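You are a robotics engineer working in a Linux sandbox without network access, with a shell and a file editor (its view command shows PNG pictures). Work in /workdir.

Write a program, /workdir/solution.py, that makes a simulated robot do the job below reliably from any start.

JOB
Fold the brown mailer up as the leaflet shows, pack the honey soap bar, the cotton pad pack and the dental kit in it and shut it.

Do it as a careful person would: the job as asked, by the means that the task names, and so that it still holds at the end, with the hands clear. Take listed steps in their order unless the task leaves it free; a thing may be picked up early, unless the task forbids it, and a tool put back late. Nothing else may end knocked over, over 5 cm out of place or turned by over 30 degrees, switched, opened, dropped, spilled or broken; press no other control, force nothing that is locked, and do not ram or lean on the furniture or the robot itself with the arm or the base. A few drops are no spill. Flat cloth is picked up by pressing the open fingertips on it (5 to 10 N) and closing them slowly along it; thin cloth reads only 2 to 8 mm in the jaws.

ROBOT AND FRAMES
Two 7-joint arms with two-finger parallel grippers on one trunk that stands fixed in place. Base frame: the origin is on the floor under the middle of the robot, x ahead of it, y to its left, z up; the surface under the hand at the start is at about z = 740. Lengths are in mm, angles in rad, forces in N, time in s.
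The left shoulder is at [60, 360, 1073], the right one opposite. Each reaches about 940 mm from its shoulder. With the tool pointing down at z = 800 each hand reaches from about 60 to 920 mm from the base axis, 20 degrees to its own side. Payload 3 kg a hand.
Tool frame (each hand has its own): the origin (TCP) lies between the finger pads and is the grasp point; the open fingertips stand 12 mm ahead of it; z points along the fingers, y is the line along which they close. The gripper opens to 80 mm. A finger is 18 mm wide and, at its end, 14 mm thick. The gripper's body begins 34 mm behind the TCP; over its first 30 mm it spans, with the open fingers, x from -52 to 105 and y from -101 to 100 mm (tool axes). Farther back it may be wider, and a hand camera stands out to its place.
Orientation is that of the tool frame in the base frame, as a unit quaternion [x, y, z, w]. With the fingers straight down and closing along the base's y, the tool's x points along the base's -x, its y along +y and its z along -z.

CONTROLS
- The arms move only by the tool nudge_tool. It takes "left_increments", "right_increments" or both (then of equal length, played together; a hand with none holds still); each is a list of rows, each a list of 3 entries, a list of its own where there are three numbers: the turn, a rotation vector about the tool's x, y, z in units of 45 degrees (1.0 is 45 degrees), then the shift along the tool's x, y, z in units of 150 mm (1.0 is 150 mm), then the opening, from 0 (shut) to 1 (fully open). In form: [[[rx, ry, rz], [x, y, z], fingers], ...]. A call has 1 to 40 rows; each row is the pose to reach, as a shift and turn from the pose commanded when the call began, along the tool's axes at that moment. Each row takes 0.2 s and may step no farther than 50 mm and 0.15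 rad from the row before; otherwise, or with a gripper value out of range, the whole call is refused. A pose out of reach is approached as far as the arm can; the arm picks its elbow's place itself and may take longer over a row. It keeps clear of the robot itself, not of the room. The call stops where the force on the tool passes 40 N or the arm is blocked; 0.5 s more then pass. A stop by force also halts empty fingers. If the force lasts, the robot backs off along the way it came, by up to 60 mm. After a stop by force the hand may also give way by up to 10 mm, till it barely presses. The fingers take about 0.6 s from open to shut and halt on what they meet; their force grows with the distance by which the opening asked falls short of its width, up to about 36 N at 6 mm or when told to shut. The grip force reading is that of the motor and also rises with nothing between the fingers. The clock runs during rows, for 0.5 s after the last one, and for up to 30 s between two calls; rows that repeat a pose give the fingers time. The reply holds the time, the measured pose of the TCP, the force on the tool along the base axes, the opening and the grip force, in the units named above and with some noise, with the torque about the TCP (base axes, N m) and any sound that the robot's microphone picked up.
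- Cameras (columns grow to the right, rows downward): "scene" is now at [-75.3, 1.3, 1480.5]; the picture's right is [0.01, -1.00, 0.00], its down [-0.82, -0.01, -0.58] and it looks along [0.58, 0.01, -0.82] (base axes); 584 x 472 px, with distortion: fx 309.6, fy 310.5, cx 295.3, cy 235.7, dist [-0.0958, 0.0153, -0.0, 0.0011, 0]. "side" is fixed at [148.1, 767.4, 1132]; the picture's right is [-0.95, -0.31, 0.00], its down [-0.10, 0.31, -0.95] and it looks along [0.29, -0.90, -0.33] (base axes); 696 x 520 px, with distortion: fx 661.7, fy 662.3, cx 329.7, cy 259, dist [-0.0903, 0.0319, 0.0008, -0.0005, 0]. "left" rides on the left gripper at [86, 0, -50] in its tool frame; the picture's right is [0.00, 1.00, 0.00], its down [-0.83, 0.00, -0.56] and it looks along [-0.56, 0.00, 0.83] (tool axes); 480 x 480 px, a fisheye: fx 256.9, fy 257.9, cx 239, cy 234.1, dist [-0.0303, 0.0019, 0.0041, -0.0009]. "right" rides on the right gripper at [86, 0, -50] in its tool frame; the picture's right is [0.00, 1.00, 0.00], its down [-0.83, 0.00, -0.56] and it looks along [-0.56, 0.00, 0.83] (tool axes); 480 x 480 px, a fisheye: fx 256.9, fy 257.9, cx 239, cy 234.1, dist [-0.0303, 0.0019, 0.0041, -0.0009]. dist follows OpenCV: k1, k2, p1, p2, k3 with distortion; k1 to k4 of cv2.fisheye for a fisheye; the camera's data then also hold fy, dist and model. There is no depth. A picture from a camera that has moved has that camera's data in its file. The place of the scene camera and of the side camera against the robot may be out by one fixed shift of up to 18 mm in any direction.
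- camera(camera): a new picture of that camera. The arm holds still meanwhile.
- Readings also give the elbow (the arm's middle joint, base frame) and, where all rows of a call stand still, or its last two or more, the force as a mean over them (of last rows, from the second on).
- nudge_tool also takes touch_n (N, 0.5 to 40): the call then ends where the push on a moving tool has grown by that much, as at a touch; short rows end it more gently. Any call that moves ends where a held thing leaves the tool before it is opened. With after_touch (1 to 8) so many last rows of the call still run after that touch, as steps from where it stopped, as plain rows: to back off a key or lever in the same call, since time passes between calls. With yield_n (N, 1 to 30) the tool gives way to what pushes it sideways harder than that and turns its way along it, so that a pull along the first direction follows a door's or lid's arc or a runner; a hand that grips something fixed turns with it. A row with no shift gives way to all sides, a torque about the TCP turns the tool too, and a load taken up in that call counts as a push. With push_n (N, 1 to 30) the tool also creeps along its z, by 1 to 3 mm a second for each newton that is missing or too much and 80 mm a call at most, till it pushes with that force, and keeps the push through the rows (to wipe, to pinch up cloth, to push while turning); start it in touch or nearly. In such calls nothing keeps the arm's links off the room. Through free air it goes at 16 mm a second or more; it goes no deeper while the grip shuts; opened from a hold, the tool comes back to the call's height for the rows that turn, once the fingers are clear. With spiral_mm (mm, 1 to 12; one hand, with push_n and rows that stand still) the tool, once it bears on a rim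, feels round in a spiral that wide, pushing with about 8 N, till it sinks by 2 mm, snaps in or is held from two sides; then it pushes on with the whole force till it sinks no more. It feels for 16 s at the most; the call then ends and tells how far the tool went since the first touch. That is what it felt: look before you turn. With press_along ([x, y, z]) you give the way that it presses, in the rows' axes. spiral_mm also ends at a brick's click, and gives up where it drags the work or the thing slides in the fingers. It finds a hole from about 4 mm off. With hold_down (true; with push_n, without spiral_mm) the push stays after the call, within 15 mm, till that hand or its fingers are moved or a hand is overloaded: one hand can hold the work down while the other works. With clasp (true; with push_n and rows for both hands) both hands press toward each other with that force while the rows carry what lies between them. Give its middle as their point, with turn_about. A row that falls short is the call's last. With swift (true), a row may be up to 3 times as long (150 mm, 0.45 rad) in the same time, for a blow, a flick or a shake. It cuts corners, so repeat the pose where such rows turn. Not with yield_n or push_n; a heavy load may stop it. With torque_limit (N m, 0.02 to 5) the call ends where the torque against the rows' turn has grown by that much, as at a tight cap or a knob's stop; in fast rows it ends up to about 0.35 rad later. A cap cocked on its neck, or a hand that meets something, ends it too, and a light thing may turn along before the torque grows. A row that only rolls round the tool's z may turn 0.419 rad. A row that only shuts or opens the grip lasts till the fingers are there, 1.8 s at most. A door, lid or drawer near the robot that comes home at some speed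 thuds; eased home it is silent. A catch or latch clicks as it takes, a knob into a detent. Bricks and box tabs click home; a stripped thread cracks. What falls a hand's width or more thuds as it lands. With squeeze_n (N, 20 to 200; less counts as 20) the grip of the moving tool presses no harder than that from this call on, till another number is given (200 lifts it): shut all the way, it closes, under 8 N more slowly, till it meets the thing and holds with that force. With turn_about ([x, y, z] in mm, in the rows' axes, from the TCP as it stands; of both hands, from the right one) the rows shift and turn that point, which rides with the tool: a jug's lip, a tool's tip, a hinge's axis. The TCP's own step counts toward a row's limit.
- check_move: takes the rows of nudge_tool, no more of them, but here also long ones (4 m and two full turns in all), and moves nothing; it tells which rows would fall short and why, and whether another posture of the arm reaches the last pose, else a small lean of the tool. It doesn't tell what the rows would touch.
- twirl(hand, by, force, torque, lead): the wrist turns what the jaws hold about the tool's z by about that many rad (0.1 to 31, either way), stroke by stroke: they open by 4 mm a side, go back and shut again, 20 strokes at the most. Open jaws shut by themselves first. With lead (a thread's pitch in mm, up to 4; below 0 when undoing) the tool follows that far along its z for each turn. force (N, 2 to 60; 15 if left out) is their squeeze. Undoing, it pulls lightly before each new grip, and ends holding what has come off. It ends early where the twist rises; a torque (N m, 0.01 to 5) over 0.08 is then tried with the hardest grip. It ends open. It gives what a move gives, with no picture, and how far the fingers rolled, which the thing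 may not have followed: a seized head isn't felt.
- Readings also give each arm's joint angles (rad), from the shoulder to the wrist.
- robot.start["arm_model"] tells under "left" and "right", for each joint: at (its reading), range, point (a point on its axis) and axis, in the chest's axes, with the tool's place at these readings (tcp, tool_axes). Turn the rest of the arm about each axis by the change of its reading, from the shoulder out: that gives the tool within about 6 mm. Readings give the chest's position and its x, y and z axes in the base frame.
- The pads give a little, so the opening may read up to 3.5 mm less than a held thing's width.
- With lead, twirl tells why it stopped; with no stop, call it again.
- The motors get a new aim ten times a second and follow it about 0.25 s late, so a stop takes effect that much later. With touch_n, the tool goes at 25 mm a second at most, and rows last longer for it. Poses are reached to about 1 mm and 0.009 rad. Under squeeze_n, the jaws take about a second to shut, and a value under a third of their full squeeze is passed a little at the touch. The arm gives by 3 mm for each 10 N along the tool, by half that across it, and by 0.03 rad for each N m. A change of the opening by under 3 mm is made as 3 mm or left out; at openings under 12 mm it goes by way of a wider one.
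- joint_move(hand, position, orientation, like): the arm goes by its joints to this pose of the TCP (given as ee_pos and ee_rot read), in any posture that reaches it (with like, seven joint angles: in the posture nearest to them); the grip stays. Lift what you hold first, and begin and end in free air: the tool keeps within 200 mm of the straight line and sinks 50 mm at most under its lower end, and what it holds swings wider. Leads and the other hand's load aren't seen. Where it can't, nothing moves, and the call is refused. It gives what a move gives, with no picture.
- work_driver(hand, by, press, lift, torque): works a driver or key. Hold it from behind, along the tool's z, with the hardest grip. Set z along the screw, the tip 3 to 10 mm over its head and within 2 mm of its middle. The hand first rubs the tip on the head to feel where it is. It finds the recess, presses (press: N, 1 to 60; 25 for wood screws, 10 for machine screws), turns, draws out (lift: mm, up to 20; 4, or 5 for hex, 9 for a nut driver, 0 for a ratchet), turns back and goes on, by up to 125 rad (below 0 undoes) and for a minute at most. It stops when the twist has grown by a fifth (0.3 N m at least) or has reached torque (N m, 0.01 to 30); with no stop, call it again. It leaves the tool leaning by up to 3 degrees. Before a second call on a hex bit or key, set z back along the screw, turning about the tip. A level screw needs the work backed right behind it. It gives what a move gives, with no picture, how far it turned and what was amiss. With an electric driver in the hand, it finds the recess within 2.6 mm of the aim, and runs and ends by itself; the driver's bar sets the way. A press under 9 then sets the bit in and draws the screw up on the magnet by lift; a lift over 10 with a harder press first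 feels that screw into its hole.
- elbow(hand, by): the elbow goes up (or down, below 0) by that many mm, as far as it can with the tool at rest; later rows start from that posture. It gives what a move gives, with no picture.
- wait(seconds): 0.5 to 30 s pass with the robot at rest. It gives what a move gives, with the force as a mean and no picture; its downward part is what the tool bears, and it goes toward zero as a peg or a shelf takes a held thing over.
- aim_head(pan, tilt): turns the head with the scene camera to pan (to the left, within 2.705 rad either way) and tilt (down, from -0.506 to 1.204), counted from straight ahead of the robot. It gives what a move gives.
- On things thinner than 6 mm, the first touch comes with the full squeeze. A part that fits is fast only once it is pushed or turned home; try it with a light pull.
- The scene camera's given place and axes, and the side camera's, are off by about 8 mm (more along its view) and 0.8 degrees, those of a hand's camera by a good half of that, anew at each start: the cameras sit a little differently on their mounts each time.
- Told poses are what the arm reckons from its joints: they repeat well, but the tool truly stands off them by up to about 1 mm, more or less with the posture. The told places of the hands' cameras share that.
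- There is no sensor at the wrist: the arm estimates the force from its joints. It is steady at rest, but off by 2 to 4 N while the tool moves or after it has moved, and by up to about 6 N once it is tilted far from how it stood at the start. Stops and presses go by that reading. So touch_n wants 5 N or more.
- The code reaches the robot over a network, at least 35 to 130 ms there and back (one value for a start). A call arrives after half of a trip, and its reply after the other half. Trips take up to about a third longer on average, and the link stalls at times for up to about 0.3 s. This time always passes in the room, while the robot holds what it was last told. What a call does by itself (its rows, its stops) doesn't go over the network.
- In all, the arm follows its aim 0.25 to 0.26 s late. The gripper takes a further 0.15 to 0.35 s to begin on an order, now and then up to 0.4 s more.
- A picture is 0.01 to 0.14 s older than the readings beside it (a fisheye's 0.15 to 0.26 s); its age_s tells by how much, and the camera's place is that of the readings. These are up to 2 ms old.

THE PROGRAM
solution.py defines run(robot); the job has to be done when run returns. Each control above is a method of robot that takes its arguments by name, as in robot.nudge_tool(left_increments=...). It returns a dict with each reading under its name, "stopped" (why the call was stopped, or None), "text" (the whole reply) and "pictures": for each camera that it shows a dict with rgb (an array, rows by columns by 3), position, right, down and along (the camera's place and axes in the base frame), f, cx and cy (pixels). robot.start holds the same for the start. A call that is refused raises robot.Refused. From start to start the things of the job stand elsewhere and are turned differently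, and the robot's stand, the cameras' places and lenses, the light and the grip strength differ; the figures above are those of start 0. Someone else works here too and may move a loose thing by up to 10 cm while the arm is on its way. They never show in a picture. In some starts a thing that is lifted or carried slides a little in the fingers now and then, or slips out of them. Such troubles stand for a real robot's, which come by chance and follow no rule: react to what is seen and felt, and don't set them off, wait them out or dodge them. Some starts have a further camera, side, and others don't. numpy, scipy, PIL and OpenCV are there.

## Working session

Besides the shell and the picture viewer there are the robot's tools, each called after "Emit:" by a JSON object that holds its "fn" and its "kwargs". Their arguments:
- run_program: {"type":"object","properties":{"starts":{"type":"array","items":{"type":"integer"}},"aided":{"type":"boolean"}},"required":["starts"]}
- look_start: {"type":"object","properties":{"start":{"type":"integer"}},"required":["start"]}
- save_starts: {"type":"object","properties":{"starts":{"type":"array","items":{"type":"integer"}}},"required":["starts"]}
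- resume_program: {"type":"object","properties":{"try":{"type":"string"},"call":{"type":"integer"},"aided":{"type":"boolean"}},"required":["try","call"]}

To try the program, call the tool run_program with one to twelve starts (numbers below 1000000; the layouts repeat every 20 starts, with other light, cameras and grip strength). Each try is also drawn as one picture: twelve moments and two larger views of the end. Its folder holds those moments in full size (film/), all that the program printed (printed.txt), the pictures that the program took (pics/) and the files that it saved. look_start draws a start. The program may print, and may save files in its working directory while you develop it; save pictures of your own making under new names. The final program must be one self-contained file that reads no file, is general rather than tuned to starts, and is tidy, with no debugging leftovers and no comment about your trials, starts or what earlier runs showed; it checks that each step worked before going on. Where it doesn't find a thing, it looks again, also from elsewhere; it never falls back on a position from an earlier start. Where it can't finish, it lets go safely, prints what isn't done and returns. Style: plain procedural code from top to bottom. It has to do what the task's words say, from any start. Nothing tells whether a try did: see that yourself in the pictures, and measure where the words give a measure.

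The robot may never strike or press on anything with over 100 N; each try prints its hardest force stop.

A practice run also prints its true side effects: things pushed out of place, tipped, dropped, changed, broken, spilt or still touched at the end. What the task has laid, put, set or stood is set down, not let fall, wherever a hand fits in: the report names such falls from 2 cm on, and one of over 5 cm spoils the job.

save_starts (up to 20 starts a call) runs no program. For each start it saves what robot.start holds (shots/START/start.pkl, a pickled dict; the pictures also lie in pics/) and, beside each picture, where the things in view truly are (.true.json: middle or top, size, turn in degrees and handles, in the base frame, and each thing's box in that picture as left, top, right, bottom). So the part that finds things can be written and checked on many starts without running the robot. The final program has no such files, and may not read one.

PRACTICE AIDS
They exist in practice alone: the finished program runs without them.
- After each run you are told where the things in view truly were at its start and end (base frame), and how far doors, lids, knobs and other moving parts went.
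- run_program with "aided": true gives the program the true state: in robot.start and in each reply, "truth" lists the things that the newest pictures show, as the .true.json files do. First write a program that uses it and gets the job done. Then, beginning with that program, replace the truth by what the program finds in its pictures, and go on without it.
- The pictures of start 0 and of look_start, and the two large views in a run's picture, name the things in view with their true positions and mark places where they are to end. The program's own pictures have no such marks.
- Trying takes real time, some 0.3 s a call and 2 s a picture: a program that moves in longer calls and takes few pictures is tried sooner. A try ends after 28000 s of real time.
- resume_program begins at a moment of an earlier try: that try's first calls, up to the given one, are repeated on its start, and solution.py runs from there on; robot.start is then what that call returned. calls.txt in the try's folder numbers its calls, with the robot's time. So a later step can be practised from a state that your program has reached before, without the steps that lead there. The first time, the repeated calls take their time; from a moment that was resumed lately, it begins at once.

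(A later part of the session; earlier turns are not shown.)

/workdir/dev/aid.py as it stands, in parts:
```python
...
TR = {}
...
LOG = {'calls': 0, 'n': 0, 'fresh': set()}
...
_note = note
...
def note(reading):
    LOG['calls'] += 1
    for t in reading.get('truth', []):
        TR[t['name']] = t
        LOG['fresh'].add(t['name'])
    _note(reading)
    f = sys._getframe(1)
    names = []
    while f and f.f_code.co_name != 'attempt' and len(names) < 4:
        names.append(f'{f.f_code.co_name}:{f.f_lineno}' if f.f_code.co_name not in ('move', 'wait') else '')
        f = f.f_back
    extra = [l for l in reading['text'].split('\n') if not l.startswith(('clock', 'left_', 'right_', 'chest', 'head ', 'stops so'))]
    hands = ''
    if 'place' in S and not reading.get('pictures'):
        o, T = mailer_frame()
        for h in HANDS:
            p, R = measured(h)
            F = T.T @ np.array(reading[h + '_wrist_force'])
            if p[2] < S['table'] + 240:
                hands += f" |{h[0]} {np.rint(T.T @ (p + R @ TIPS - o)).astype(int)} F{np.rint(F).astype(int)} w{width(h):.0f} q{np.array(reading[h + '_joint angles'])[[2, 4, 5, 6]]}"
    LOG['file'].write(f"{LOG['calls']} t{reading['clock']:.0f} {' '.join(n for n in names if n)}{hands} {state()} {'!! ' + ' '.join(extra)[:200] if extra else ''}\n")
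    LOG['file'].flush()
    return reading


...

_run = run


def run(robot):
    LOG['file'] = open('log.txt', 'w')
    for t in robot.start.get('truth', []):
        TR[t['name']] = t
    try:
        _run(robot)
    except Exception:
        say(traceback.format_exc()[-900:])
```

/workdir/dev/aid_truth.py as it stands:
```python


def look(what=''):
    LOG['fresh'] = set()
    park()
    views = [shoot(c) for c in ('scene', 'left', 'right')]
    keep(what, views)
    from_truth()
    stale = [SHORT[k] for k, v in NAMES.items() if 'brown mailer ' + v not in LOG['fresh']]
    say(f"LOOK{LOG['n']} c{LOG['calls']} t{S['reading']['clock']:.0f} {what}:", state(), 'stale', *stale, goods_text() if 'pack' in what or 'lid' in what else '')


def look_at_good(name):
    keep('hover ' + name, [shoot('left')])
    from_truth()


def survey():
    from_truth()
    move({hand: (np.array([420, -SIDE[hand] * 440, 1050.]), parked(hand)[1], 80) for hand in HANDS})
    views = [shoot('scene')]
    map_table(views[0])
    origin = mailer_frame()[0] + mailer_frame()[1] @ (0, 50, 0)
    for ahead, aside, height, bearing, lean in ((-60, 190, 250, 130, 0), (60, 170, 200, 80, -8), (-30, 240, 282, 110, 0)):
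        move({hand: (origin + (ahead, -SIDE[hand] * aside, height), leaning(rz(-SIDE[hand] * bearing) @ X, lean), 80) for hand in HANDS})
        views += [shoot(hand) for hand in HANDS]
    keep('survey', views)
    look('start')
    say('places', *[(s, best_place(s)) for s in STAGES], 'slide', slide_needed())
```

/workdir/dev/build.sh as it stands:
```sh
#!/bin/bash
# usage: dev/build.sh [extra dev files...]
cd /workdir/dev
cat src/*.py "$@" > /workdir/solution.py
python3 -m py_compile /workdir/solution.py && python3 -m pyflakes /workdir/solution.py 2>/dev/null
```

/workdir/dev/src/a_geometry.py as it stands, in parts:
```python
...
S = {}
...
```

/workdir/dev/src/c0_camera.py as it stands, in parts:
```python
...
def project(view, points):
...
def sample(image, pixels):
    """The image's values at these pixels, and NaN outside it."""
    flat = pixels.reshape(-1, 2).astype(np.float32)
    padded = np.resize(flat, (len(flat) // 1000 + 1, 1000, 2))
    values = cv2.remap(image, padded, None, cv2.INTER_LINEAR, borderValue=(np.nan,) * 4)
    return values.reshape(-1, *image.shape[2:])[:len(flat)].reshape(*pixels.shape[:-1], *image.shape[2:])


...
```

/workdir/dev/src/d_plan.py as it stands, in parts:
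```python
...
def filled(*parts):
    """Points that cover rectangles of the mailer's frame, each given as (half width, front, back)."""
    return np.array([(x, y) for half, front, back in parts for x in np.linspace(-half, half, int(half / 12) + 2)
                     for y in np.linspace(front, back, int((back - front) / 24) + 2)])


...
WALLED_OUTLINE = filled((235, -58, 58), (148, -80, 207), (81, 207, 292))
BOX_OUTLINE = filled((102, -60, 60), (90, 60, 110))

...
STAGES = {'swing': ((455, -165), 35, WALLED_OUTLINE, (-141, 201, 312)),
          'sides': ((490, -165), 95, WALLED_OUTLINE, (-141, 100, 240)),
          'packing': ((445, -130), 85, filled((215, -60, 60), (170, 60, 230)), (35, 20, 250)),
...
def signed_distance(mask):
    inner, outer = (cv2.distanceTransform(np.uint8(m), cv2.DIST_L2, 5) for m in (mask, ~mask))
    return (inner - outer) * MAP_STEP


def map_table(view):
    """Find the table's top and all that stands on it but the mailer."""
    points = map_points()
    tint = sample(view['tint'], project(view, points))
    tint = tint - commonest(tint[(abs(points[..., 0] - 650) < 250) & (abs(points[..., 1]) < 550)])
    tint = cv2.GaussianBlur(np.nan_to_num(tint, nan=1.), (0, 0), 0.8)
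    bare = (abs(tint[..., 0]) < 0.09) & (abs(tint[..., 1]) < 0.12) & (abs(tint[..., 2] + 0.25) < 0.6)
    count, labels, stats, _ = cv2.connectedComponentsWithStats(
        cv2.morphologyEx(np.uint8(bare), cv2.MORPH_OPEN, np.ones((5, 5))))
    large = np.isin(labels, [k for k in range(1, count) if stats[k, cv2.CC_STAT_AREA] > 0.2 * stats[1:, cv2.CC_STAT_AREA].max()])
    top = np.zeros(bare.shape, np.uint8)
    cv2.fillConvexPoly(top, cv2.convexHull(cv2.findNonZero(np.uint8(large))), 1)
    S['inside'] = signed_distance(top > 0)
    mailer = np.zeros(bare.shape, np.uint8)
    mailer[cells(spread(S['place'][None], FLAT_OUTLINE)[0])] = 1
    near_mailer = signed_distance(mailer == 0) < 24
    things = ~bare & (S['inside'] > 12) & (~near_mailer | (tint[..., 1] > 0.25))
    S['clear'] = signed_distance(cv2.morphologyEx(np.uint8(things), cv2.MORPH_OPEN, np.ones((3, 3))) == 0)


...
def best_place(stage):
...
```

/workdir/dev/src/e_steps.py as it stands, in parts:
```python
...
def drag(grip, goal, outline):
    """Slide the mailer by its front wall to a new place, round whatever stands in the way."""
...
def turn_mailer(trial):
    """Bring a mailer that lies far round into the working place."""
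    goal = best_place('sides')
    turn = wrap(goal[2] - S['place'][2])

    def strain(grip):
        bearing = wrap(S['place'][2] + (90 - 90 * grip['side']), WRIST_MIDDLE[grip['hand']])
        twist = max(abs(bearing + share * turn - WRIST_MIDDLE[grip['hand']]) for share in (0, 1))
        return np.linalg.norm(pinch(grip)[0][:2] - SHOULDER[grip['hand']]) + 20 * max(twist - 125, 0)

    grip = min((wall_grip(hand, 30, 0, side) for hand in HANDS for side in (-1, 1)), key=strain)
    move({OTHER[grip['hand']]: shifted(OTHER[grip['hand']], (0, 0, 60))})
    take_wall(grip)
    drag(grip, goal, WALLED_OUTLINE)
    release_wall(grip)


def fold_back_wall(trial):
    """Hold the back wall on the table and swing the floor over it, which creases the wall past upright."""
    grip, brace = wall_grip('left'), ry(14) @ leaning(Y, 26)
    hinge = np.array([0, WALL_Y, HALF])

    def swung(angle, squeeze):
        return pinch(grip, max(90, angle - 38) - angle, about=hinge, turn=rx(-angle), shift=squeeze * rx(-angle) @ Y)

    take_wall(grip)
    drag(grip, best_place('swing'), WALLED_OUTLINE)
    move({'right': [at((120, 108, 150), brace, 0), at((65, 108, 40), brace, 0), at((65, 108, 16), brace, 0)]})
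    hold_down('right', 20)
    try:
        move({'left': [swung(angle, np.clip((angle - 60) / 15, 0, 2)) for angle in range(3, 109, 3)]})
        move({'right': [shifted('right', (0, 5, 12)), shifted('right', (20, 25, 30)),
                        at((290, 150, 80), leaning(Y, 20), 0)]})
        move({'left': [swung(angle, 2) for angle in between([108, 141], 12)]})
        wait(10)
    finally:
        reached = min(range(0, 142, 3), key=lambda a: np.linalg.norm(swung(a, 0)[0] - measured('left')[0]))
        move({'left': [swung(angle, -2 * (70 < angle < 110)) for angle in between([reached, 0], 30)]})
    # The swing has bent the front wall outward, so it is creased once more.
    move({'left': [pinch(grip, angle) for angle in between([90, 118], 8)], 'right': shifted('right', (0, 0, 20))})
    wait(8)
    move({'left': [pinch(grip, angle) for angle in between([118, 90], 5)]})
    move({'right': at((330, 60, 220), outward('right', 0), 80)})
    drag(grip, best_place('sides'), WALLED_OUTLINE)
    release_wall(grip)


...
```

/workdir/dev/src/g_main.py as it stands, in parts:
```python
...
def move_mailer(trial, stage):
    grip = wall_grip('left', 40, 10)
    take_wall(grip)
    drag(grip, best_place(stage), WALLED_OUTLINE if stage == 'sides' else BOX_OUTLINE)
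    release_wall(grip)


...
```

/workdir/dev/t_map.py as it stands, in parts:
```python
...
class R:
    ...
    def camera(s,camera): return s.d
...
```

View /tmp/o.png

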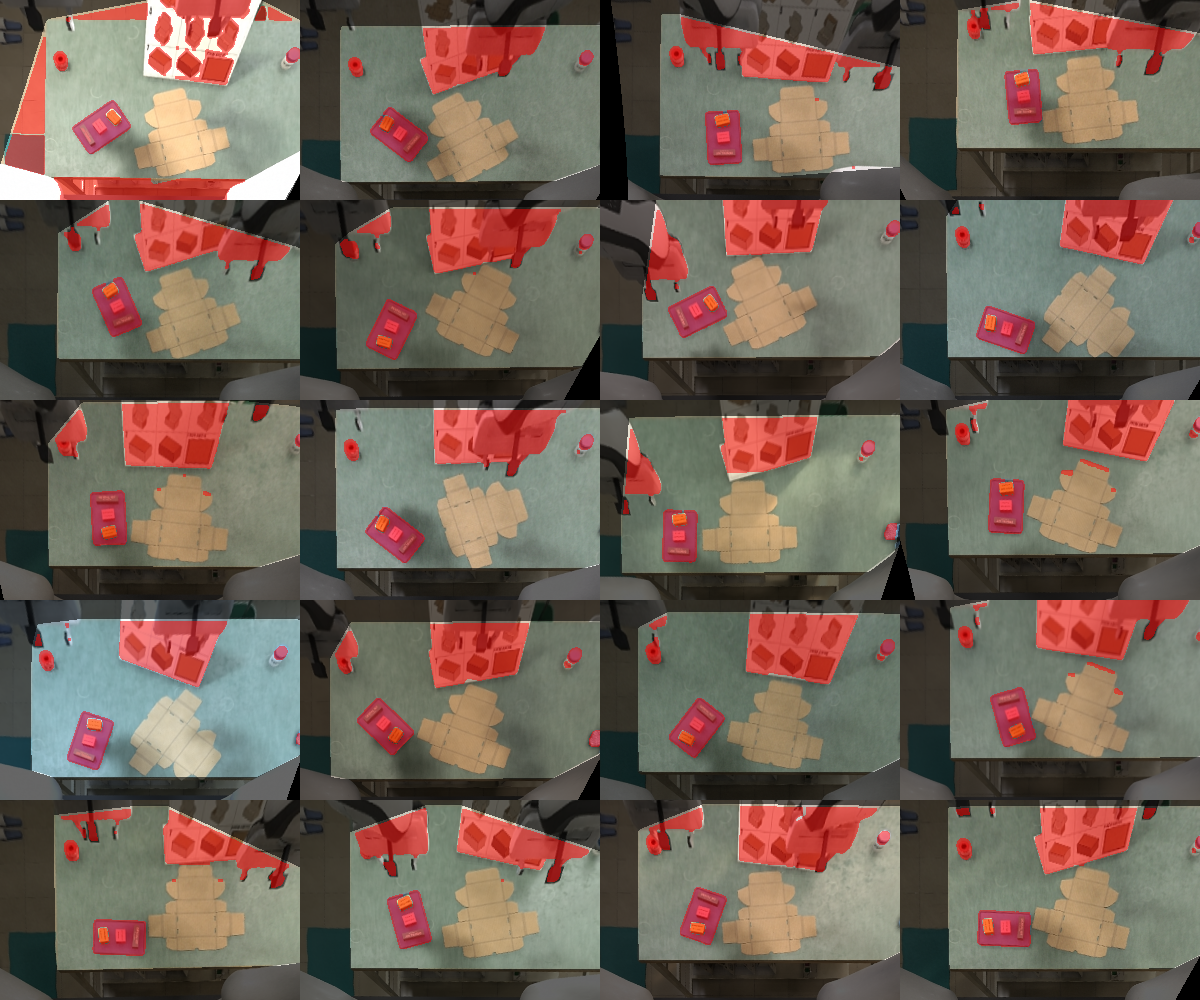

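```bash
cd /workdir/dev/src; python3 - <<'E'
p='d_plan.py'; s=open(p).read()
s=s.replace("BOX_OUTLINE = filled(","OPEN_OUTLINE = filled((235, -58, 58), (148, -80, 170))\nBOX_OUTLINE = filled(")
s=s.replace("'sides': ((490, -165), 95, WALLED_OUTLINE","'sides': ((490, -165), 95, OPEN_OUTLINE")
s=s.replace("""    tint = sample(view['tint'], project(view, points))
""","""    tint = sample(view['tint'], project(view, points))
    glaring = tint[..., 2] > np.log(248)
""")
s=s.replace("(abs(tint[..., 2] + 0.25) < 0.6)","(abs(tint[..., 2] + 0.25) < 0.6) & ~glaring")
s=s.replace("""    near_mailer = signed_distance(mailer == 0) < 24
    things = ~bare & (S['inside'] > 12) & (~near_mailer | (tint[..., 1] > 0.25))
""","""    card = (signed_distance(mailer == 0) < 35) & (tint[..., 1] < 0.2)
    things = ~bare & ~card & (S['inside'] > 12)
""")
open(p,'w').write(s)
p='e_steps.py'; s=open(p).read()
s=s.replace("goal = best_place('sides')\n    turn","goal = best_place('swing')\n    turn")
s=s.replace("drag(grip, best_place('sides'), WALLED_OUTLINE)","drag(grip, best_place('sides'), OPEN_OUTLINE)")
open(p,'w').write(s)
p='g_main.py'; s=open(p).read()
s=s.replace("WALLED_OUTLINE if stage == 'sides'","OPEN_OUTLINE if stage == 'sides'")
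open(p,'w').write(s)
E
cd /workdir; dev/build.sh aid.py aid_truth.py; python3 dev/t_map.py 0 1 8 13 15 16 11 2
```

```text
0 [ 403. -194.  -76.] [ 430. -180.  -86.] [ 500. -210.  -86.] [ 420. -150.  -86.] [ 440. -120.  -86.] [0. 0. 0.]
1 [ 409. -166.  -62.] [ 430. -210.  -86.] [ 510. -190.  -86.] [ 440. -170.  -86.] [ 440. -120.  -86.] [0. 0. 0.]
8 [ 452. -193.  -95.] [ 450. -200.  -86.] [ 490. -190.  -86.] [ 470. -170.  -86.] [ 440. -120.  -86.] [0. 0. 0.]
13 [ 430. -127. -110.] [ 420. -180.  -86.] [ 490. -170.  -86.] [ 440. -130.  -86.] [ 440. -120.  -86.] [0. 0. 0.]
15 [ 509. -188. -111.] [ 450. -240.  -86.] [ 490. -240.  -86.] [ 450. -130.  -86.] [ 440. -120.  -86.] [ 10. -10.   0.]
16 [ 506. -288.  -90.] [ 440. -290.  -81.] [ 490. -290.  -86.] [ 420. -220.  -86.] [ 420. -160.  -86.] [0. 0. 0.]
11 [ 511. -179. -110.] [ 440. -170.  -86.] [ 490. -180.  -86.] [ 460. -150.  -86.] [ 460. -110.  -86.] [0. 0. 0.]
2 [ 403. -296.  -85.] [ 430. -270.  -86.] [ 490. -260.  -86.] [ 420. -230.  -86.] [ 440. -130.  -86.] [0. 0. 0.]
```

Emit:
{"fn": "run_program", "kwargs": {"starts": [18], "aided": true}}

```text
start 18: the program ran to its end; ended at 3 s after 2 calls; force stops 0; side effects: none; picture: runs/062_start18/film.png
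truly, at the start (base frame, mm): brown mailer middle [505.0, -161.0, 741.0], turned -86.0 degrees; honey soap bar middle [500.0, 195.0, 753.0], turned -99.0 degrees; brown mailer inside top [509.0, -160.0, 743.0], turned -86.0 degrees; cotton pad pack middle [578.0, 167.0, 752.0], turned -106.0 degrees; dental kit middle [648.0, 143.0, 752.0], turned -112.0 degrees; brown mailer right back ear middle [603.0, -274.0, 741.0], turned to 0.0 degrees (shut 90.0, open 0.0); brown mailer right outer wall middle [515.0, -291.0, 741.0], turned to -0.0 degrees (shut 90.0, open 0.0); brown mailer right wall top middle [518.0, -327.0, 741.0], turned to 0.0 degrees (shut 90.0, open 0.0); brown mailer back wall middle [595.0, -154.0, 741.0], turned to -0.0 degrees (shut 90.0, open 0.0); brown mailer right inner wall middle [520.0, -362.0, 741.0], turned to 0.0 degrees (shut 90.0, open 0.0); brown mailer right lid wing middle [692.0, -258.0, 741.0], turned to 0.0 degrees (shut 90.0, open 0.0); brown mailer right front ear middle [426.0, -288.0, 741.0], turned to -0.0 degrees (shut 90.0, open 0.0); welcome goods tray middle [571.0, 170.0, 744.0], turned -109.0 degrees; brown mailer lid middle [683.0, -147.0, 741.0], turned to -0.0 degrees (shut 90.0, open 0.0); brown mailer front wall middle [415.0, -168.0, 741.0], turned to 0.0 degrees (shut 90.0, open 0.0); brown mailer left back ear middle [584.0, -34.0, 741.0], turned to 0.0 degrees (shut 90.0, open 0.0)
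truly, at the end (base frame, mm): brown mailer middle [505.0, -161.0, 741.0], turned -86.0 degrees; honey soap bar middle [500.0, 195.0, 753.0], turned -99.0 degrees; brown mailer inside top [509.0, -160.0, 743.0], turned -86.0 degrees; cotton pad pack middle [578.0, 167.0, 752.0], turned -106.0 degrees; dental kit middle [648.0, 143.0, 752.0], turned -112.0 degrees; brown mailer right inner wall middle [520.0, -362.0, 741.0], turned to 0.0 degrees (shut 90.0, open 0.0); brown mailer right wall top middle [518.0, -327.0, 741.0], turned to 0.0 degrees (shut 90.0, open 0.0); brown mailer right front ear middle [426.0, -288.0, 741.0], turned to -0.0 degrees (shut 90.0, open 0.0); brown mailer right outer wall middle [515.0, -291.0, 741.0], turned to -0.0 degrees (shut 90.0, open 0.0); brown mailer right back ear middle [603.0, -274.0, 741.0], turned to 0.0 degrees (shut 90.0, open 0.0); brown mailer front wall middle [415.0, -168.0, 741.0], turned to 0.0 degrees (shut 90.0, open 0.0); welcome goods tray middle [571.0, 170.0, 744.0], turned -109.0 degrees; brown mailer right lid wing middle [692.0, -258.0, 741.0], turned to 0.0 degrees (shut 90.0, open 0.0)
truly, parts that move: brown mailer right back ear turns from 90 (shut) to 0 (open) degrees: 0 at the start, 0 to 0 on the way, 0 at the end; brown mailer right outer wall turns from 90 (shut) to 0 (open) degrees: -0 at the start, -0 to -0 on the way, -0 at the end; brown mailer right wall top turns from 90 (shut) to 0 (open) degrees: 0 at the start, 0 to 0 on the way, 0 at the end; brown mailer back wall turns from 90 (shut) to 0 (open) degrees: -0 at the start, -0 to -0 on the way, -0 at the end; brown mailer right inner wall turns from 90 (shut) to 0 (open) degrees: 0 at the start, 0 to 0 on the way, 0 at the end; brown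 mailer right lid wing turns from 90 (shut) to 0 (open) degrees: 0 at the start, 0 to 0 on the way, 0 at the end; brown mailer right front ear turns from 90 (shut) to 0 (open) degrees: -0 at the start, -0 to -0 on the way, -0 at the end; brown mailer lid turns from 90 (shut) to 0 (open) degrees: -0 at the start, -0 to -0 on the way, -0 at the end
```

```bash
cd /workdir; cat runs/062_start18/log.txt
```

```text
1 t3 survey:1144 run:1021 run:1122  M[505, -161, 741] y-86 t0 !! left joints allow a turn about the tool's z of: [3.142, -4.363] right joints allow a turn about the tool's z of: [4.363, -3.142]
## Traceback (most recent call last):
  File "solution.py", line 1122, in run
    _run(robot)
    ~~~~^^^^^^^
  File "solution.py", line 1021, in run
    survey()
    ~~~~~~^^
  File "solution.py", line 1145, in survey
    views = [shoot('scene')]
             ~~~~~^^^^^^^^^
  File "solution.py", line 310, in shoot
    view = dict(note(S['robot'].camera(camera=camera))['pictures'][camera], name=camera)
                ~~~~^^^^^^^^^^^^^^^^^^^^^^^^^^^^^^^^^^
  File "solution.py", line 1074, in note
    LOG['file'].write(f"{LOG['calls']} t{reading['clock']:.0f} {' '.join(n for n in names if n)}{hands} {state()} {'!! ' + ' '.join(extra)[:200] if extra else ''}\n")
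                                         ~~~~~~~^^^^^^^^^
KeyError: 'clock'
```

```bash
cd /workdir; python3 - <<'E'
p='dev/src/c0_camera.py'; s=open(p).read()
s=s.replace("dict(note(S['robot'].camera(camera=camera))['pictures'][camera], name=camera)","dict(S['robot'].camera(camera=camera)['pictures'][camera], name=camera)")
open(p,'w').write(s)
p='dev/aid.py'; s=open(p).read()
s=s.replace("""    LOG['calls'] += 1
    for t in reading.get('truth', []):
        TR[t['name']] = t
        LOG['fresh'].add(t['name'])
    _note(reading)""","    _note(reading)")
s=s.replace("'head ', 'stops so')","'head ', 'stops so', 'left joints', 'right joints')")
s=s.replace("_run = run\n","""_run = run


class Spy:
    def __init__(self, robot):
        self.robot, self.start, self.Refused = robot, robot.start, robot.Refused

    def __getattr__(self, name):
        def call(**kw):
            LOG['calls'] += 1
            reading = getattr(self.robot, name)(**kw)
            for t in reading.get('truth', []):
                TR[t['name']] = t
                LOG['fresh'].add(t['name'])
            return reading
        return call
""").replace("_run(robot)\n    except","_run(Spy(robot))\n    except")
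open(p,'w').write(s)
E
dev/build.sh aid.py aid_truth.py
```

```text
(no output)
```

Emit:
{"fn": "run_program", "kwargs": {"starts": [18], "aided": true}}

```text
start 18: the program ran to its end; ended at 591 s after 250 calls; force stops 1, the hardest at 40 N; side effects: none; picture: runs/063_start18/film.png
truly, at the start (base frame, mm): brown mailer middle [505.0, -161.0, 741.0], turned -86.0 degrees; honey soap bar middle [500.0, 195.0, 753.0], turned -99.0 degrees; brown mailer inside top [509.0, -160.0, 743.0], turned -86.0 degrees; cotton pad pack middle [578.0, 167.0, 752.0], turned -106.0 degrees; dental kit middle [648.0, 143.0, 752.0], turned -112.0 degrees; brown mailer right back ear middle [603.0, -274.0, 741.0], turned to 0.0 degrees (shut 90.0, open 0.0); brown mailer right outer wall middle [515.0, -291.0, 741.0], turned to -0.0 degrees (shut 90.0, open 0.0); brown mailer right wall top middle [518.0, -327.0, 741.0], turned to 0.0 degrees (shut 90.0, open 0.0); brown mailer back wall middle [595.0, -154.0, 741.0], turned to -0.0 degrees (shut 90.0, open 0.0); brown mailer right inner wall middle [520.0, -362.0, 741.0], turned to 0.0 degrees (shut 90.0, open 0.0); brown mailer right lid wing middle [692.0, -258.0, 741.0], turned to 0.0 degrees (shut 90.0, open 0.0); brown mailer right front ear middle [426.0, -288.0, 741.0], turned to -0.0 degrees (shut 90.0, open 0.0); welcome goods tray middle [571.0, 170.0, 744.0], turned -109.0 degrees; brown mailer lid middle [683.0, -147.0, 741.0], turned to -0.0 degrees (shut 90.0, open 0.0); brown mailer front wall middle [415.0, -168.0, 741.0], turned to 0.0 degrees (shut 90.0, open 0.0); brown mailer left back ear middle [584.0, -34.0, 741.0], turned to 0.0 degrees (shut 90.0, open 0.0)
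truly, at the end (base frame, mm): brown mailer middle [495.0, -186.0, 741.0], turned -80.0 degrees; honey soap bar middle [500.0, 195.0, 753.0], turned -99.0 degrees; brown mailer inside top [499.0, -185.0, 743.0], turned -80.0 degrees; cotton pad pack middle [578.0, 167.0, 752.0], turned -106.0 degrees; dental kit middle [648.0, 143.0, 752.0], turned -112.0 degrees; brown mailer left lid wing middle [563.0, -62.0, 859.0], turned to -0.1 degrees (shut 90.0, open 0.0); brown mailer right lid wing middle [600.0, -281.0, 859.0], turned to -0.7 degrees (shut 90.0, open 0.0); brown mailer tuck flap middle [602.0, -168.0, 941.0], turned to -0.0 degrees (shut 90.0, open 0.0); brown mailer right inner wall middle [519.0, -326.0, 788.0], turned to 63.9 degrees (shut 90.0, open 0.0); brown mailer right front ear middle [466.0, -287.0, 780.0], turned to 91.6 degrees (shut 90.0, open 0.0); brown mailer right wall top middle [522.0, -346.0, 761.0], turned to 54.2 degrees (shut 90.0, open 0.0); brown mailer lid middle [581.0, -171.0, 859.0], turned to -0.6 degrees (shut 90.0, open 0.0); brown mailer left back ear middle [519.0, -87.0, 778.0], turned to 92.5 degrees (shut 90.0, open 0.0); brown mailer left front ear middle [434.0, -101.0, 780.0], turned to 92.6 degrees (shut 90.0, open 0.0); brown mailer left inner wall middle [461.0, 13.0, 742.0], turned to 0.0 degrees (shut 90.0, open 0.0); brown mailer right back ear middle [550.0, -271.0, 778.0], turned to 93.4 degrees (shut 90.0, open 0.0)
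truly, parts that move: brown mailer right back ear turns from 90 (shut) to 0 (open) degrees: 0 at the start, 0 to 159.7 on the way, 93.4 at the end; brown mailer right outer wall turns from 90 (shut) to 0 (open) degrees: -0 at the start, -0 to 90 on the way, 14.4 at the end; brown mailer right wall top turns from 90 (shut) to 0 (open) degrees: 0 at the start, 0 to 98.1 on the way, 54.2 at the end; brown mailer back wall turns from 90 (shut) to 0 (open) degrees: -0 at the start, -0 to 137.6 on the way, 76.1 at the end; brown mailer right inner wall turns from 90 (shut) to 0 (open) degrees: 0 at the start, 0 to 111 on the way, 63.9 at the end; brown mailer right lid wing turns from 90 (shut) to 0 (open) degrees: 0 at the start, -0.7 to 0.7 on the way, -0.7 at the end; brown mailer right front ear turns from 90 (shut) to 0 (open) degrees: -0 at the start, -0 to 161 on the way, 91.6 at the end; brown mailer lid turns from 90 (shut) to 0 (open) degrees: -0 at the start, -0.7 to 2.4 on the way, -0.6 at the end
```

```bash
cd /workdir; d=$(ls -d runs/*/ | sort | tail -1); grep -E '^##|!!' $d/log.txt | cut -c1-260
```

```text
## LOOK2 c15 t13 start:  M[505, -161, 741] y-86 t0 stale F B L T lg rg 
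## places ('swing', array([ 450., -170.,  -86.])) ('sides', array([ 505., -161.,  -86.])) ('packing', array([ 440., -140.,  -86.])) ('lid', array([ 440., -120.,  -86.])) slide [0. 0. 0.]
17 t21 touch_down:250 fold_front_wall:570 |l [  0 -95   4] F[1 1 0] w0 q[ 0.2 -0.2  0.6  1.2]  M[505, -161, 742] y-86 t0 !! stopped in row 13 (left hand): the force on the tool changed by as much as was asked; the commanded pose now lies on the row's line, as 
20 t32 touch_down:250 hold_down:256 fold_front_wall:576 |l [   2 -139   12] F[0 2 0] w0 q[ 0.2 -0.2  0.5  1.3] |r [ 0 28  7] F[0 0 0] w71 q[ 0.1  0.1  1.1 -2.9]  M[505, -161, 741] y-86 t0 !! stopped in row 14 (right hand): the force on the tool changed by as m
## LOOK3 c37 t72 fold up the front wall: F=69 M[508, -161, 741] y-86 t0 stale F B L T lg rg 
43 t91 touch_down:250 hold_down:256 fold_back_wall:614 |l [-66 -57  38] F[ 2  2 -1] w3 q[ 0.4  0.1  0.  -0.8] |r [ 64 107   9] F[2 0 2] w0 q[-0.   0.3  1.  -3.3] F=90 M[450, -169, 742] y-86 t0 !! stopped in row 15 (right hand): the force on the tool changed by
## LOOK4 c61 t150 fold up the back wall: F=68 B=64 M[490, -169, 741] y-86 t0 stale F B L T rw 
79 t215 park:285 |l [-101  -68  144] F[ 2  0 -2] w61 q[ 0.1  0.1  0.2 -0.6] |r [230   0 133] F[ 1 -1 -1] w80 q[ 0.5  2.8 -0.6 -3.2] F=69 B=67 rfe=94 rbe=94 M[490, -168, 741] y-86 t0 !! right hand out of reach, approached as far as the arm can: row 2 (row 2: jo
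## fold in the right ears: the right hand does not reach that far
83 t221 withdraw:301 |l [-120  -78  210] F[ 2  0 -2] w80 q[ 0.1  0.1  0.3 -0.7] |r [229  -2 139] F[ 1 -2  0] w80 q[ 0.5  2.9 -0.6 -3.2] F=69 B=67 rfe=94 rbe=94 M[490, -168, 741] y-86 t0 !! right hand out of reach, approached as far as the arm can: row 1 (row 1
85 t222 withdraw:301 |l [-120  -78  210] F[ 2  0 -2] w80 q[ 0.1  0.1  0.3 -0.7] |r [229  -3 145] F[ 1 -2  0] w80 q[ 0.5  2.9 -0.6 -3.2] F=69 B=67 rfe=94 rbe=94 M[490, -168, 741] y-86 t0 !! right hand out of reach, approached as far as the arm can: row 1 (row 1
## LOOK5 c90 t230 fold in the right ears: F=69 B=67 rfe=94 rbe=94 M[490, -168, 741] y-86 t0 stale rbe rw rt ri rg 
95 t241 fold_front_ear:648 fold_ears:682 |l [ -50 -123   14] F[0 1 1] w80 q[-0.   0.5 -0.1  0.4] |r [ 66 -58  38] F[ 0 -2  0] w3 q[-0.3  1.2  0.4 -2.5] F=90 B=68 lfe=-4 rfe=94 rbe=94 M[490, -171, 742] y-86 t0 !! stopped in row 11 (left hand): the force on the 
## fold in the left ears: stopped in row 11 (left hand): the force on the tool passed its limit at 40 N (the readings are from after the stop); the commanded pose is now the measured one
## LOOK6 c105 t259 fold in the left ears: F=69 B=69 lfe=-4 rfe=94 rbe=94 M[496, -171, 741] y-84 t0 stale F B L lw rw 
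## LOOK7 c128 t329 fold in the left ears: F=69 B=68 lfe=94 lbe=94 rfe=94 rbe=94 M[497, -172, 741] y-84 t0 stale F B L lw rw 
## LOOK8 c140 t356 crease the right side: F=69 B=69 lfe=94 lbe=94 rfe=93 rbe=93 rw=30 M[499, -173, 741] y-84 t0 stale F B L lw rbe 
## LOOK9 c176 t437 fold and lock the right side: F=69 B=79 lfe=84 lbe=78 rfe=86 rbe=89 rw=51 rt=49 ri=60 M[499, -174, 741] y-84 t0 stale F B L lw rbe 
## LOOK10 c210 t508 fold and lock the right side: F=68 B=77 lfe=94 lbe=94 rfe=92 rbe=93 rw=15 rt=54 ri=63 M[499, -180, 741] y-83 t0 stale F B L lw rbe 
## LOOK11 c244 t582 fold and lock the right side: F=68 B=76 lfe=93 lbe=92 rfe=92 rbe=93 rw=14 rt=54 ri=64 M[495, -186, 741] y-80 t0 stale F B L lw rbe 
## Not done: fold and lock the right side, and the steps after it.
```

```bash
cd /workdir; cat > dev/lg.sh <<'E'
#!/bin/bash
# usage: lg.sh RUN from to
d=$(ls -d /workdir/runs/$1*/ | tail -1); awk -v a=$2 -v b=$3 '($1+0>=a && $1+0<=b)' $d/log.txt | sed -E 's/ attempt:[0-9]+//; s/ +/ /g; s/\[ /[/g; s/the force on the tool changed by as much.*/TOUCH/; s/\(the readings are from.*//' | cut -c1-${4:-260}
E
chmod +x dev/lg.sh; dev/lg.sh 063 62 96 330 | sed -E 's/M\[[^]]*\] y-?[0-9]+ t0//'; echo; dev/lg.sh 063 141 176 | sed -E 's/q\[[^]]*\]//g'
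```

```text
62 t154 take_wall:482 fold_ears:679 |l [-65 -65 35] F[3 1 -2] w56 q[0.1 0. -0.1 -0.7] F=68 B=64  
63 t156 take_wall:483 fold_ears:679 |l [-65 -65 35] F[3 1 -1] w3 q[0.1 0. -0.1 -0.7] F=78 B=65  
64 t158 take_wall:486 fold_ears:679 |l [-66 -57 36] F[2 0 -2] w3 q[0.4 0. 0.1 -0.8] F=90 B=66  
65 t159 press_wall:490 fold_ears:680 |l [-65 -57 36] F[-1 0 11] w3 q[0.4 0. 0.1 -0.8] F=90 B=66  
66 t163 fold_front_ear:648 fold_ears:682 |l [-65 -57 36] F[-1 -1 11] w3 q[0.4 0. 0.1 -0.8] |r [181 -85 31] F[1 -1 1] w78 q[-0.1 0.1 0.1 -0.2] F=90 B=66  
67 t166 fold_front_ear:649 fold_ears:682 |l [-65 -57 36] F[-1 -2 11] w3 q[0.4 0. 0.1 -0.8] |r [113 -30 32] F[1 1 1] w80 q[-0.1 0.1 0.2 0. ] F=89 B=66 rfe=161  
68 t172 fold_front_ear:651 fold_ears:682 |l [-65 -57 36] F[-1 -2 11] w3 q[0.4 0. 0.1 -0.8] |r [113 -30 32] F[1 1 1] w80 q[-0.1 0.1 0.2 0. ] F=89 B=66 rfe=161  
69 t175 fold_front_ear:652 fold_ears:682 |l [-65 -57 36] F[-1 -2 11] w3 q[0.4 0. 0.1 -0.8] |r [228 0 109] F[0 -2 -2] w80 q[-0.1 0.1 0.4 -0.2] F=90 B=66 rfe=161  
70 t180 fold_back_ear:660 fold_ears:684 |l [-65 -57 36] F[0 -1 11] w3 q[0.4 0. 0.1 -0.8] |r [139 51 39] F[2 -1 0] w80 q[0.2 0.8 0.6 -2.4] F=90 B=66 rfe=94  
71 t182 fold_back_ear:661 fold_ears:684 |l [-65 -57 36] F[-2 -1 12] w3 q[0.4 0. 0.1 -0.8] |r [122 -14 39] F[3 2 -1] w80 q[0.3 0.9 0.5 -2.5] F=90 B=66 rfe=94 rbe=59  
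72 t187 fold_back_ear:662 fold_ears:684 |l [-65 -57 36] F[-2 -1 11] w3 q[0.4 0. 0.1 -0.8] |r [122 -14 39] F[3 2 -1] w80 q[0.3 0.9 0.5 -2.5] F=90 B=66 rfe=94 rbe=60  
73 t190 fold_back_ear:663 fold_ears:684 |l [-65 -57 36] F[-2 -1 11] w3 q[0.4 0. 0.1 -0.8] |r [201 20 94] F[1 0 -2] w80 q[0.2 0.7 0.7 -2.4] F=90 B=79 rfe=94 rbe=32  
74 t195 fold_back_ear:665 fold_ears:684 |l [-65 -57 36] F[-1 -1 11] w3 q[0.4 0. 0.1 -0.8] |r [216 71 35] F[1 -1 2] w80 q[0. 2.1 -0. -2.1] F=90 B=79 rfe=94 rbe=32  
75 t199 fold_back_ear:667 fold_ears:684 |l [-65 -57 36] F[0 0 10] w3 q[0.4 0. 0.1 -0.8] |r [108 50 35] F[2 -3 2] w80 q[-0.1 2.3 -0.1 -2. ] F=90 B=68 rfe=94 rbe=160  
76 t206 fold_back_ear:668 fold_ears:684 |l [-65 -57 36] F[-1 0 10] w3 q[0.4 0. 0.1 -0.8] |r [108 50 35] F[2 -3 2] w80 q[-0.1 2.3 -0.1 -2. ] F=90 B=68 rfe=94 rbe=159  
77 t210 fold_back_ear:669 fold_ears:684 |l [-65 -57 36] F[-1 0 10] w3 q[0.4 0. 0.1 -0.8] |r [228 10 109] F[1 -1 0] w80 q[0.8 2.4 -0.6 -2.6] F=90 B=67 rfe=94 rbe=159  
78 t213 release_wall:495 fold_ears:685 |l [-66 -81 113] F[1 2 -2] w56 q[0.1 0. 0. -0.6] |r [228 10 109] F[1 -2 -1] w80 q[0.8 2.4 -0.6 -2.6] F=69 B=67 rfe=94 rbe=94  
79 t215 park:285 |l [-101 -68 144] F[2 0 -2] w61 q[0.1 0.1 0.2 -0.6] |r [230 0 133] F[1 -1 -1] w80 q[0.5 2.8 -0.6 -3.2] F=69 B=67 rfe=94 rbe=94  !! right hand out of reach, approached as far as the arm can: row 2 (row 2: joint 5, 6 at its end (1 is at the shoulder); short by 7.0 mm and 0.052 rad)
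80 t216 withdraw:301 |l [-101 -68 144] F[2 0 -2] w80 q[0.1 0.1 0.2 -0.6] |r [230 0 133] F[1 -1 -1] w80 q[0.5 2.8 -0.6 -3.2] F=69 B=67 rfe=94 rbe=94  
81 t218 withdraw:301 |l [-101 -68 144] F[2 0 -2] w80 q[0.1 0.1 0.2 -0.6] |r [230 0 133] F[1 -1 -1] w80 q[0.5 2.8 -0.6 -3.2] F=69 B=67 rfe=94 rbe=94  
82 t220 withdraw:301 |l [-120 -78 211] F[2 1 -3] w80 q[0.1 0.1 0.3 -0.7] |r [230 0 133] F[0 -1 -1] w80 q[0.5 2.8 -0.6 -3.2] F=69 B=67 rfe=94 rbe=94  
83 t221 withdraw:301 |l [-120 -78 210] F[2 0 -2] w80 q[0.1 0.1 0.3 -0.7] |r [229 -2 139] F[1 -2 0] w80 q[0.5 2.9 -0.6 -3.2] F=69 B=67 rfe=94 rbe=94  !! right hand out of reach, approached as far as the arm can: row 1 (row 1: joint 5, 6 at its end (1 is at the shoulder); short by 8.0 mm and 0.0 rad)
84 t222 withdraw:301 |l [-120 -78 210] F[2 0 -2] w80 q[0.1 0.1 0.3 -0.7] |r [229 -1 139] F[1 -2 0] w80 q[0.5 2.9 -0.6 -3.2] F=69 B=67 rfe=94 rbe=94  
85 t222 withdraw:301 |l [-120 -78 210] F[2 0 -2] w80 q[0.1 0.1 0.3 -0.7] |r [229 -3 145] F[1 -2 0] w80 q[0.5 2.9 -0.6 -3.2] F=69 B=67 rfe=94 rbe=94  !! right hand out of reach, approached as far as the arm can: row 1 (row 1: joint 5, 6 at its end (1 is at the shoulder); short by 9.0 mm and 0.017 rad)
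86 t227 settle:277 |l [-120 -79 211] F[2 1 -2] w80 q[0.1 0.1 0.3 -0.7] |r [229 -3 145] F[-1 0 0] w80 q[0.2 0.1 0.3 -0.4] F=69 B=67 rfe=94 rbe=94  
87 t230 park:285 look:1140 |l [-101 -68 144] F[2 2 -1] w80 q[0.1 0. 0.2 -0.6] F=69 B=67 rfe=94 rbe=94  
91 t234 take_wall:482 fold_ears:679 |l [-100 -68 144] F[3 1 -2] w80 q[0.1 0. 0.2 -0.6] |r [65 -65 37] F[1 -1 1] w56 q[-0.3 1.8 0.3 -3. ] F=69 B=67 rfe=94 rbe=94  
92 t236 take_wall:483 fold_ears:679 |l [-100 -68 144] F[3 1 -2] w80 q[0.1 0. 0.2 -0.6] |r [65 -65 37] F[1 -2 3] w3 q[-0.3 1.8 0.3 -3. ] F=78 B=68 rfe=94 rbe=94  
93 t237 take_wall:486 fold_ears:679 |l [-100 -68 144] F[3 2 -2] w80 q[0.1 0. 0.2 -0.6] |r [66 -58 38] F[1 -1 5] w3 q[-0.3 1.2 0.4 -2.5] F=90 B=68 rfe=94 rbe=94  
94 t238 press_wall:490 fold_ears:680 |l [-100 -68 144] F[3 2 -2] w80 q[0.1 0. 0.2 -0.6] |r [66 -57 38] F[0 -4 20] w3 q[-0.3 1.2 0.4 -2.5] F=90 B=68 rfe=94 rbe=94  
95 t241 fold_front_ear:648 fold_ears:682 |l [-50 -123 14] F[0 1 1] w80 q[-0. 0.5 -0.1 0.4] |r [66 -58 38] F[0 -2 0] w3 q[-0.3 1.2 0.4 -2.5] F=90 B=68 lfe=-4 rfe=94 rbe=94  !! stopped in row 11 (left hand): the force on the tool passed its limit at 40 N 
96 t243 withdraw:301 |l [-50 -123 14] F[0 1 0] w80 q[-0. 0.5 -0.1 0.4] |r [66 -57 38] F[0 -1 0] w3 q[-0.3 1.2 0.4 -2.5] F=90 B=68 lfe=-4 rfe=94 rbe=94  

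141 t360 take_wall:482 fold_side:782 |r [67 -64 35] F[0 0 1] w56  F=69 B=69 lfe=94 lbe=94 rfe=93 rbe=93 rw=30 M[499, -173, 741] y-84 t0 
142 t362 take_wall:483 fold_side:782 |r [67 -64 35] F[1 0 1] w3  F=78 B=68 lfe=94 lbe=94 rfe=93 rbe=93 rw=30 M[500, -174, 741] y-84 t0 
143 t364 take_wall:486 fold_side:782 |r [67 -58 36] F[2 -2 0] w3  F=89 B=69 lfe=94 lbe=94 rfe=93 rbe=93 rw=30 M[499, -174, 742] y-84 t0 
144 t365 press_wall:490 fold_side:783 |r [67 -56 36] F[2 -4 10] w3  F=91 B=69 lfe=94 lbe=94 rfe=93 rbe=93 rw=30 M[500, -174, 741] y-84 t0 
145 t369 clamp_ears:712 fold_side:784 |l [-97 26 28] F[1 1 0] w40  |r [67 -56 36] F[2 -4 10] w3  F=91 B=69 lfe=94 lbe=94 rfe=93 rbe=93 rw=30 M[500, -173, 741] y-84 t0 
146 t371 clamp_ears:714 fold_side:784 |l [-96 26 21] F[0 0 2] w40  |r [67 -56 36] F[2 -4 10] w3  F=91 B=69 lfe=94 lbe=94 rfe=93 rbe=93 rw=30 M[500, -173, 741] y-84 t0 
147 t376 clamp_ears:715 fold_side:784 |l [-97 -1 8] F[2 4 2] w40  |r [67 -56 36] F[2 -4 10] w3  F=91 B=91 lfe=94 lbe=93 rfe=93 rbe=93 rw=30 M[499, -173, 741] y-84 t0 
148 t377 clamp_ears:716 fold_side:784 |l [-96 0 8] F[3 3 4] w3  |r [67 -56 36] F[2 -4 10] w3  F=91 B=90 lfe=88 lbe=88 rfe=93 rbe=93 rw=30 M[499, -173, 741] y-84 t0 
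149 t380 release_wall:495 fold_side:785 |l [-96 0 9] F[1 0 7] w3  |r [67 -80 113] F[0 -1 0] w56  F=86 B=89 lfe=89 lbe=89 rfe=93 rbe=93 rw=30 M[499, -173, 742] y-84 t0 
150 t385 roll_side:739 fold_side:786 |l [-96 -1 9] F[1 1 6] w3  |r [254 -8 52] F[2 -1 0] w50  F=86 B=89 lfe=90 lbe=90 rfe=93 rbe=93 rw=30 M[499, -172, 742] y-84 t0 
151 t389 roll_side:740 fold_side:786 |l [-96 0 9] F[-1 -1 9] w3  |r [155 -8 96] F[2 0 -1] w80  F=86 B=89 lfe=92 lbe=92 rfe=93 rbe=93 rw=82 rt=7 ri=6 M[498, -170, 742] y-84 t0 
152 t395 roll_side:741 fold_side:786 |l [-97 0 9] F[-1 1 7] w3  |r [106 -8 17] F[-1 -1 2] w80  F=86 B=89 lfe=92 lbe=92 rfe=90 rbe=90 rw=89 rt=98 ri=56 M[498, -169, 741] y-84 t0 
153 t396 roll_side:742 fold_side:786 |l [-95 0 9] F[2 1 6] w3  |r [96 -7 21] F[-1 -1 4] w29  F=86 B=89 lfe=85 lbe=85 rfe=89 rbe=90 rw=89 rt=94 ri=68 M[499, -177, 741] y-84 t0 
154 t399 release_ears:723 fold_side:787 |l [-148 0 90] F[1 2 -3] w40  |r [96 -7 22] F[0 -1 4] w29  F=85 B=89 lfe=84 lbe=78 rfe=89 rbe=89 rw=89 rt=94 ri=68 M[499, -178, 741] y-84 t0 
155 t402 park:285 fold_side:788 |r [96 -7 22] F[0 -1 4] w29  F=85 B=85 lfe=84 lbe=78 rfe=89 rbe=89 rw=89 rt=94 ri=68 M[499, -178, 741] y-84 t0 
156 t404 lock_side:751 fold_side:789 |r [95 -8 24] F[1 0 0] w24  F=85 B=85 lfe=84 lbe=78 rfe=90 rbe=90 rw=89 rt=93 ri=68 M[500, -180, 742] y-84 t0 
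157 t405 lock_side:754 fold_side:789 |r [95 -8 26] F[1 -1 2] w19  F=83 B=84 lfe=84 lbe=78 rfe=90 rbe=90 rw=90 rt=82 ri=84 M[500, -178, 742] y-84 t1 
158 t407 lock_side:758 fold_side:789 |r [95 -8 25] F[0 -1 0] w23  F=83 B=83 lfe=84 lbe=78 rfe=89 rbe=89 rw=89 rt=80 ri=84 M[500, -178, 742] y-84 t0 
159 t409 lock_side:754 fold_side:789 |r [95 -7 26] F[1 -1 4] w9  F=82 B=82 lfe=84 lbe=78 rfe=90 rbe=90 rw=90 rt=69 ri=111 M[499, -172, 742] y-84 t0 
160 t412 lock_side:759 fold_side:789 |r [95 -8 25] F[1 0 0] w18  F=82 B=83 lfe=84 lbe=78 rfe=90 rbe=90 rw=90 rt=70 ri=98 M[500, -177, 741] y-84 t0 
161 t415 lock_side:760 fold_side:789 |r [95 -7 23] F[3 -2 16] w20  F=83 B=83 lfe=84 lbe=78 rfe=90 rbe=90 rw=90 rt=72 ri=101 M[500, -175, 741] y-85 t0 
162 t416 lock_side:761 fold_side:789 |r [95 -8 25] F[1 0 -1] w20  F=83 B=83 lfe=84 lbe=78 rfe=90 rbe=90 rw=90 rt=72 ri=102 M[500, -175, 741] y-85 t0 
163 t418 lock_side:754 fold_side:789 |r [95 -8 25] F[1 0 -1] w9  F=83 B=83 lfe=84 lbe=78 rfe=90 rbe=90 rw=90 rt=69 ri=111 M[499, -173, 742] y-84 t0 
164 t420 lock_side:759 fold_side:789 |r [95 -8 25] F[1 0 -1] w20  F=82 B=82 lfe=84 lbe=78 rfe=89 rbe=89 rw=89 rt=71 ri=96 M[500, -177, 741] y-84 t0 
165 t422 lock_side:760 fold_side:789 |r [95 -7 23] F[3 -5 15] w20  F=82 B=82 lfe=84 lbe=78 rfe=90 rbe=90 rw=89 rt=76 ri=91 M[500, -177, 741] y-84 t0 
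166 t423 lock_side:761 fold_side:789 |r [95 -7 25] F[2 0 -1] w20  F=82 B=82 lfe=84 lbe=78 rfe=89 rbe=89 rw=89 rt=76 ri=91 M[500, -178, 743] y-84 t1 
167 t426 lock_side:754 fold_side:789 |r [95 -8 24] F[1 0 0] w9  F=82 B=82 lfe=84 lbe=78 rfe=90 rbe=90 rw=90 rt=70 ri=110 M[499, -173, 742] y-84 t0 
168 t428 lock_side:759 fold_side:789 |r [95 -8 24] F[1 0 0] w20  F=82 B=82 lfe=84 lbe=78 rfe=89 rbe=89 rw=89 rt=70 ri=97 M[499, -177, 741] y-84 t0 
169 t430 lock_side:760 fold_side:789 |r [95 -7 23] F[2 -4 16] w20  F=82 B=82 lfe=84 lbe=78 rfe=89 rbe=89 rw=89 rt=75 ri=92 M[500, -177, 741] y-84 t0 
170 t431 lock_side:761 fold_side:789 |r [95 -8 25] F[1 -1 0] w20  F=82 B=82 lfe=84 lbe=78 rfe=89 rbe=89 rw=89 rt=75 ri=92 M[499, -178, 743] y-84 t1 
171 t434 lock_side:765 fold_side:789 |r [95 -7 110] F[1 -2 0] w48  F=69 B=79 lfe=84 lbe=78 rfe=86 rbe=89 rw=51 rt=49 ri=60 M[499, -174, 741] y-84 t0 
172 t436 park:285 F=69 B=79 lfe=84 lbe=78 rfe=86 rbe=89 rw=51 rt=49 ri=60 M[499, -174, 741] y-84 t0 
173 t437 park:285 look:1140 F=69 B=79 lfe=84 lbe=78 rfe=86 rbe=89 rw=51 rt=49 ri=60 M[499, -174, 741] y-84 t0 
```

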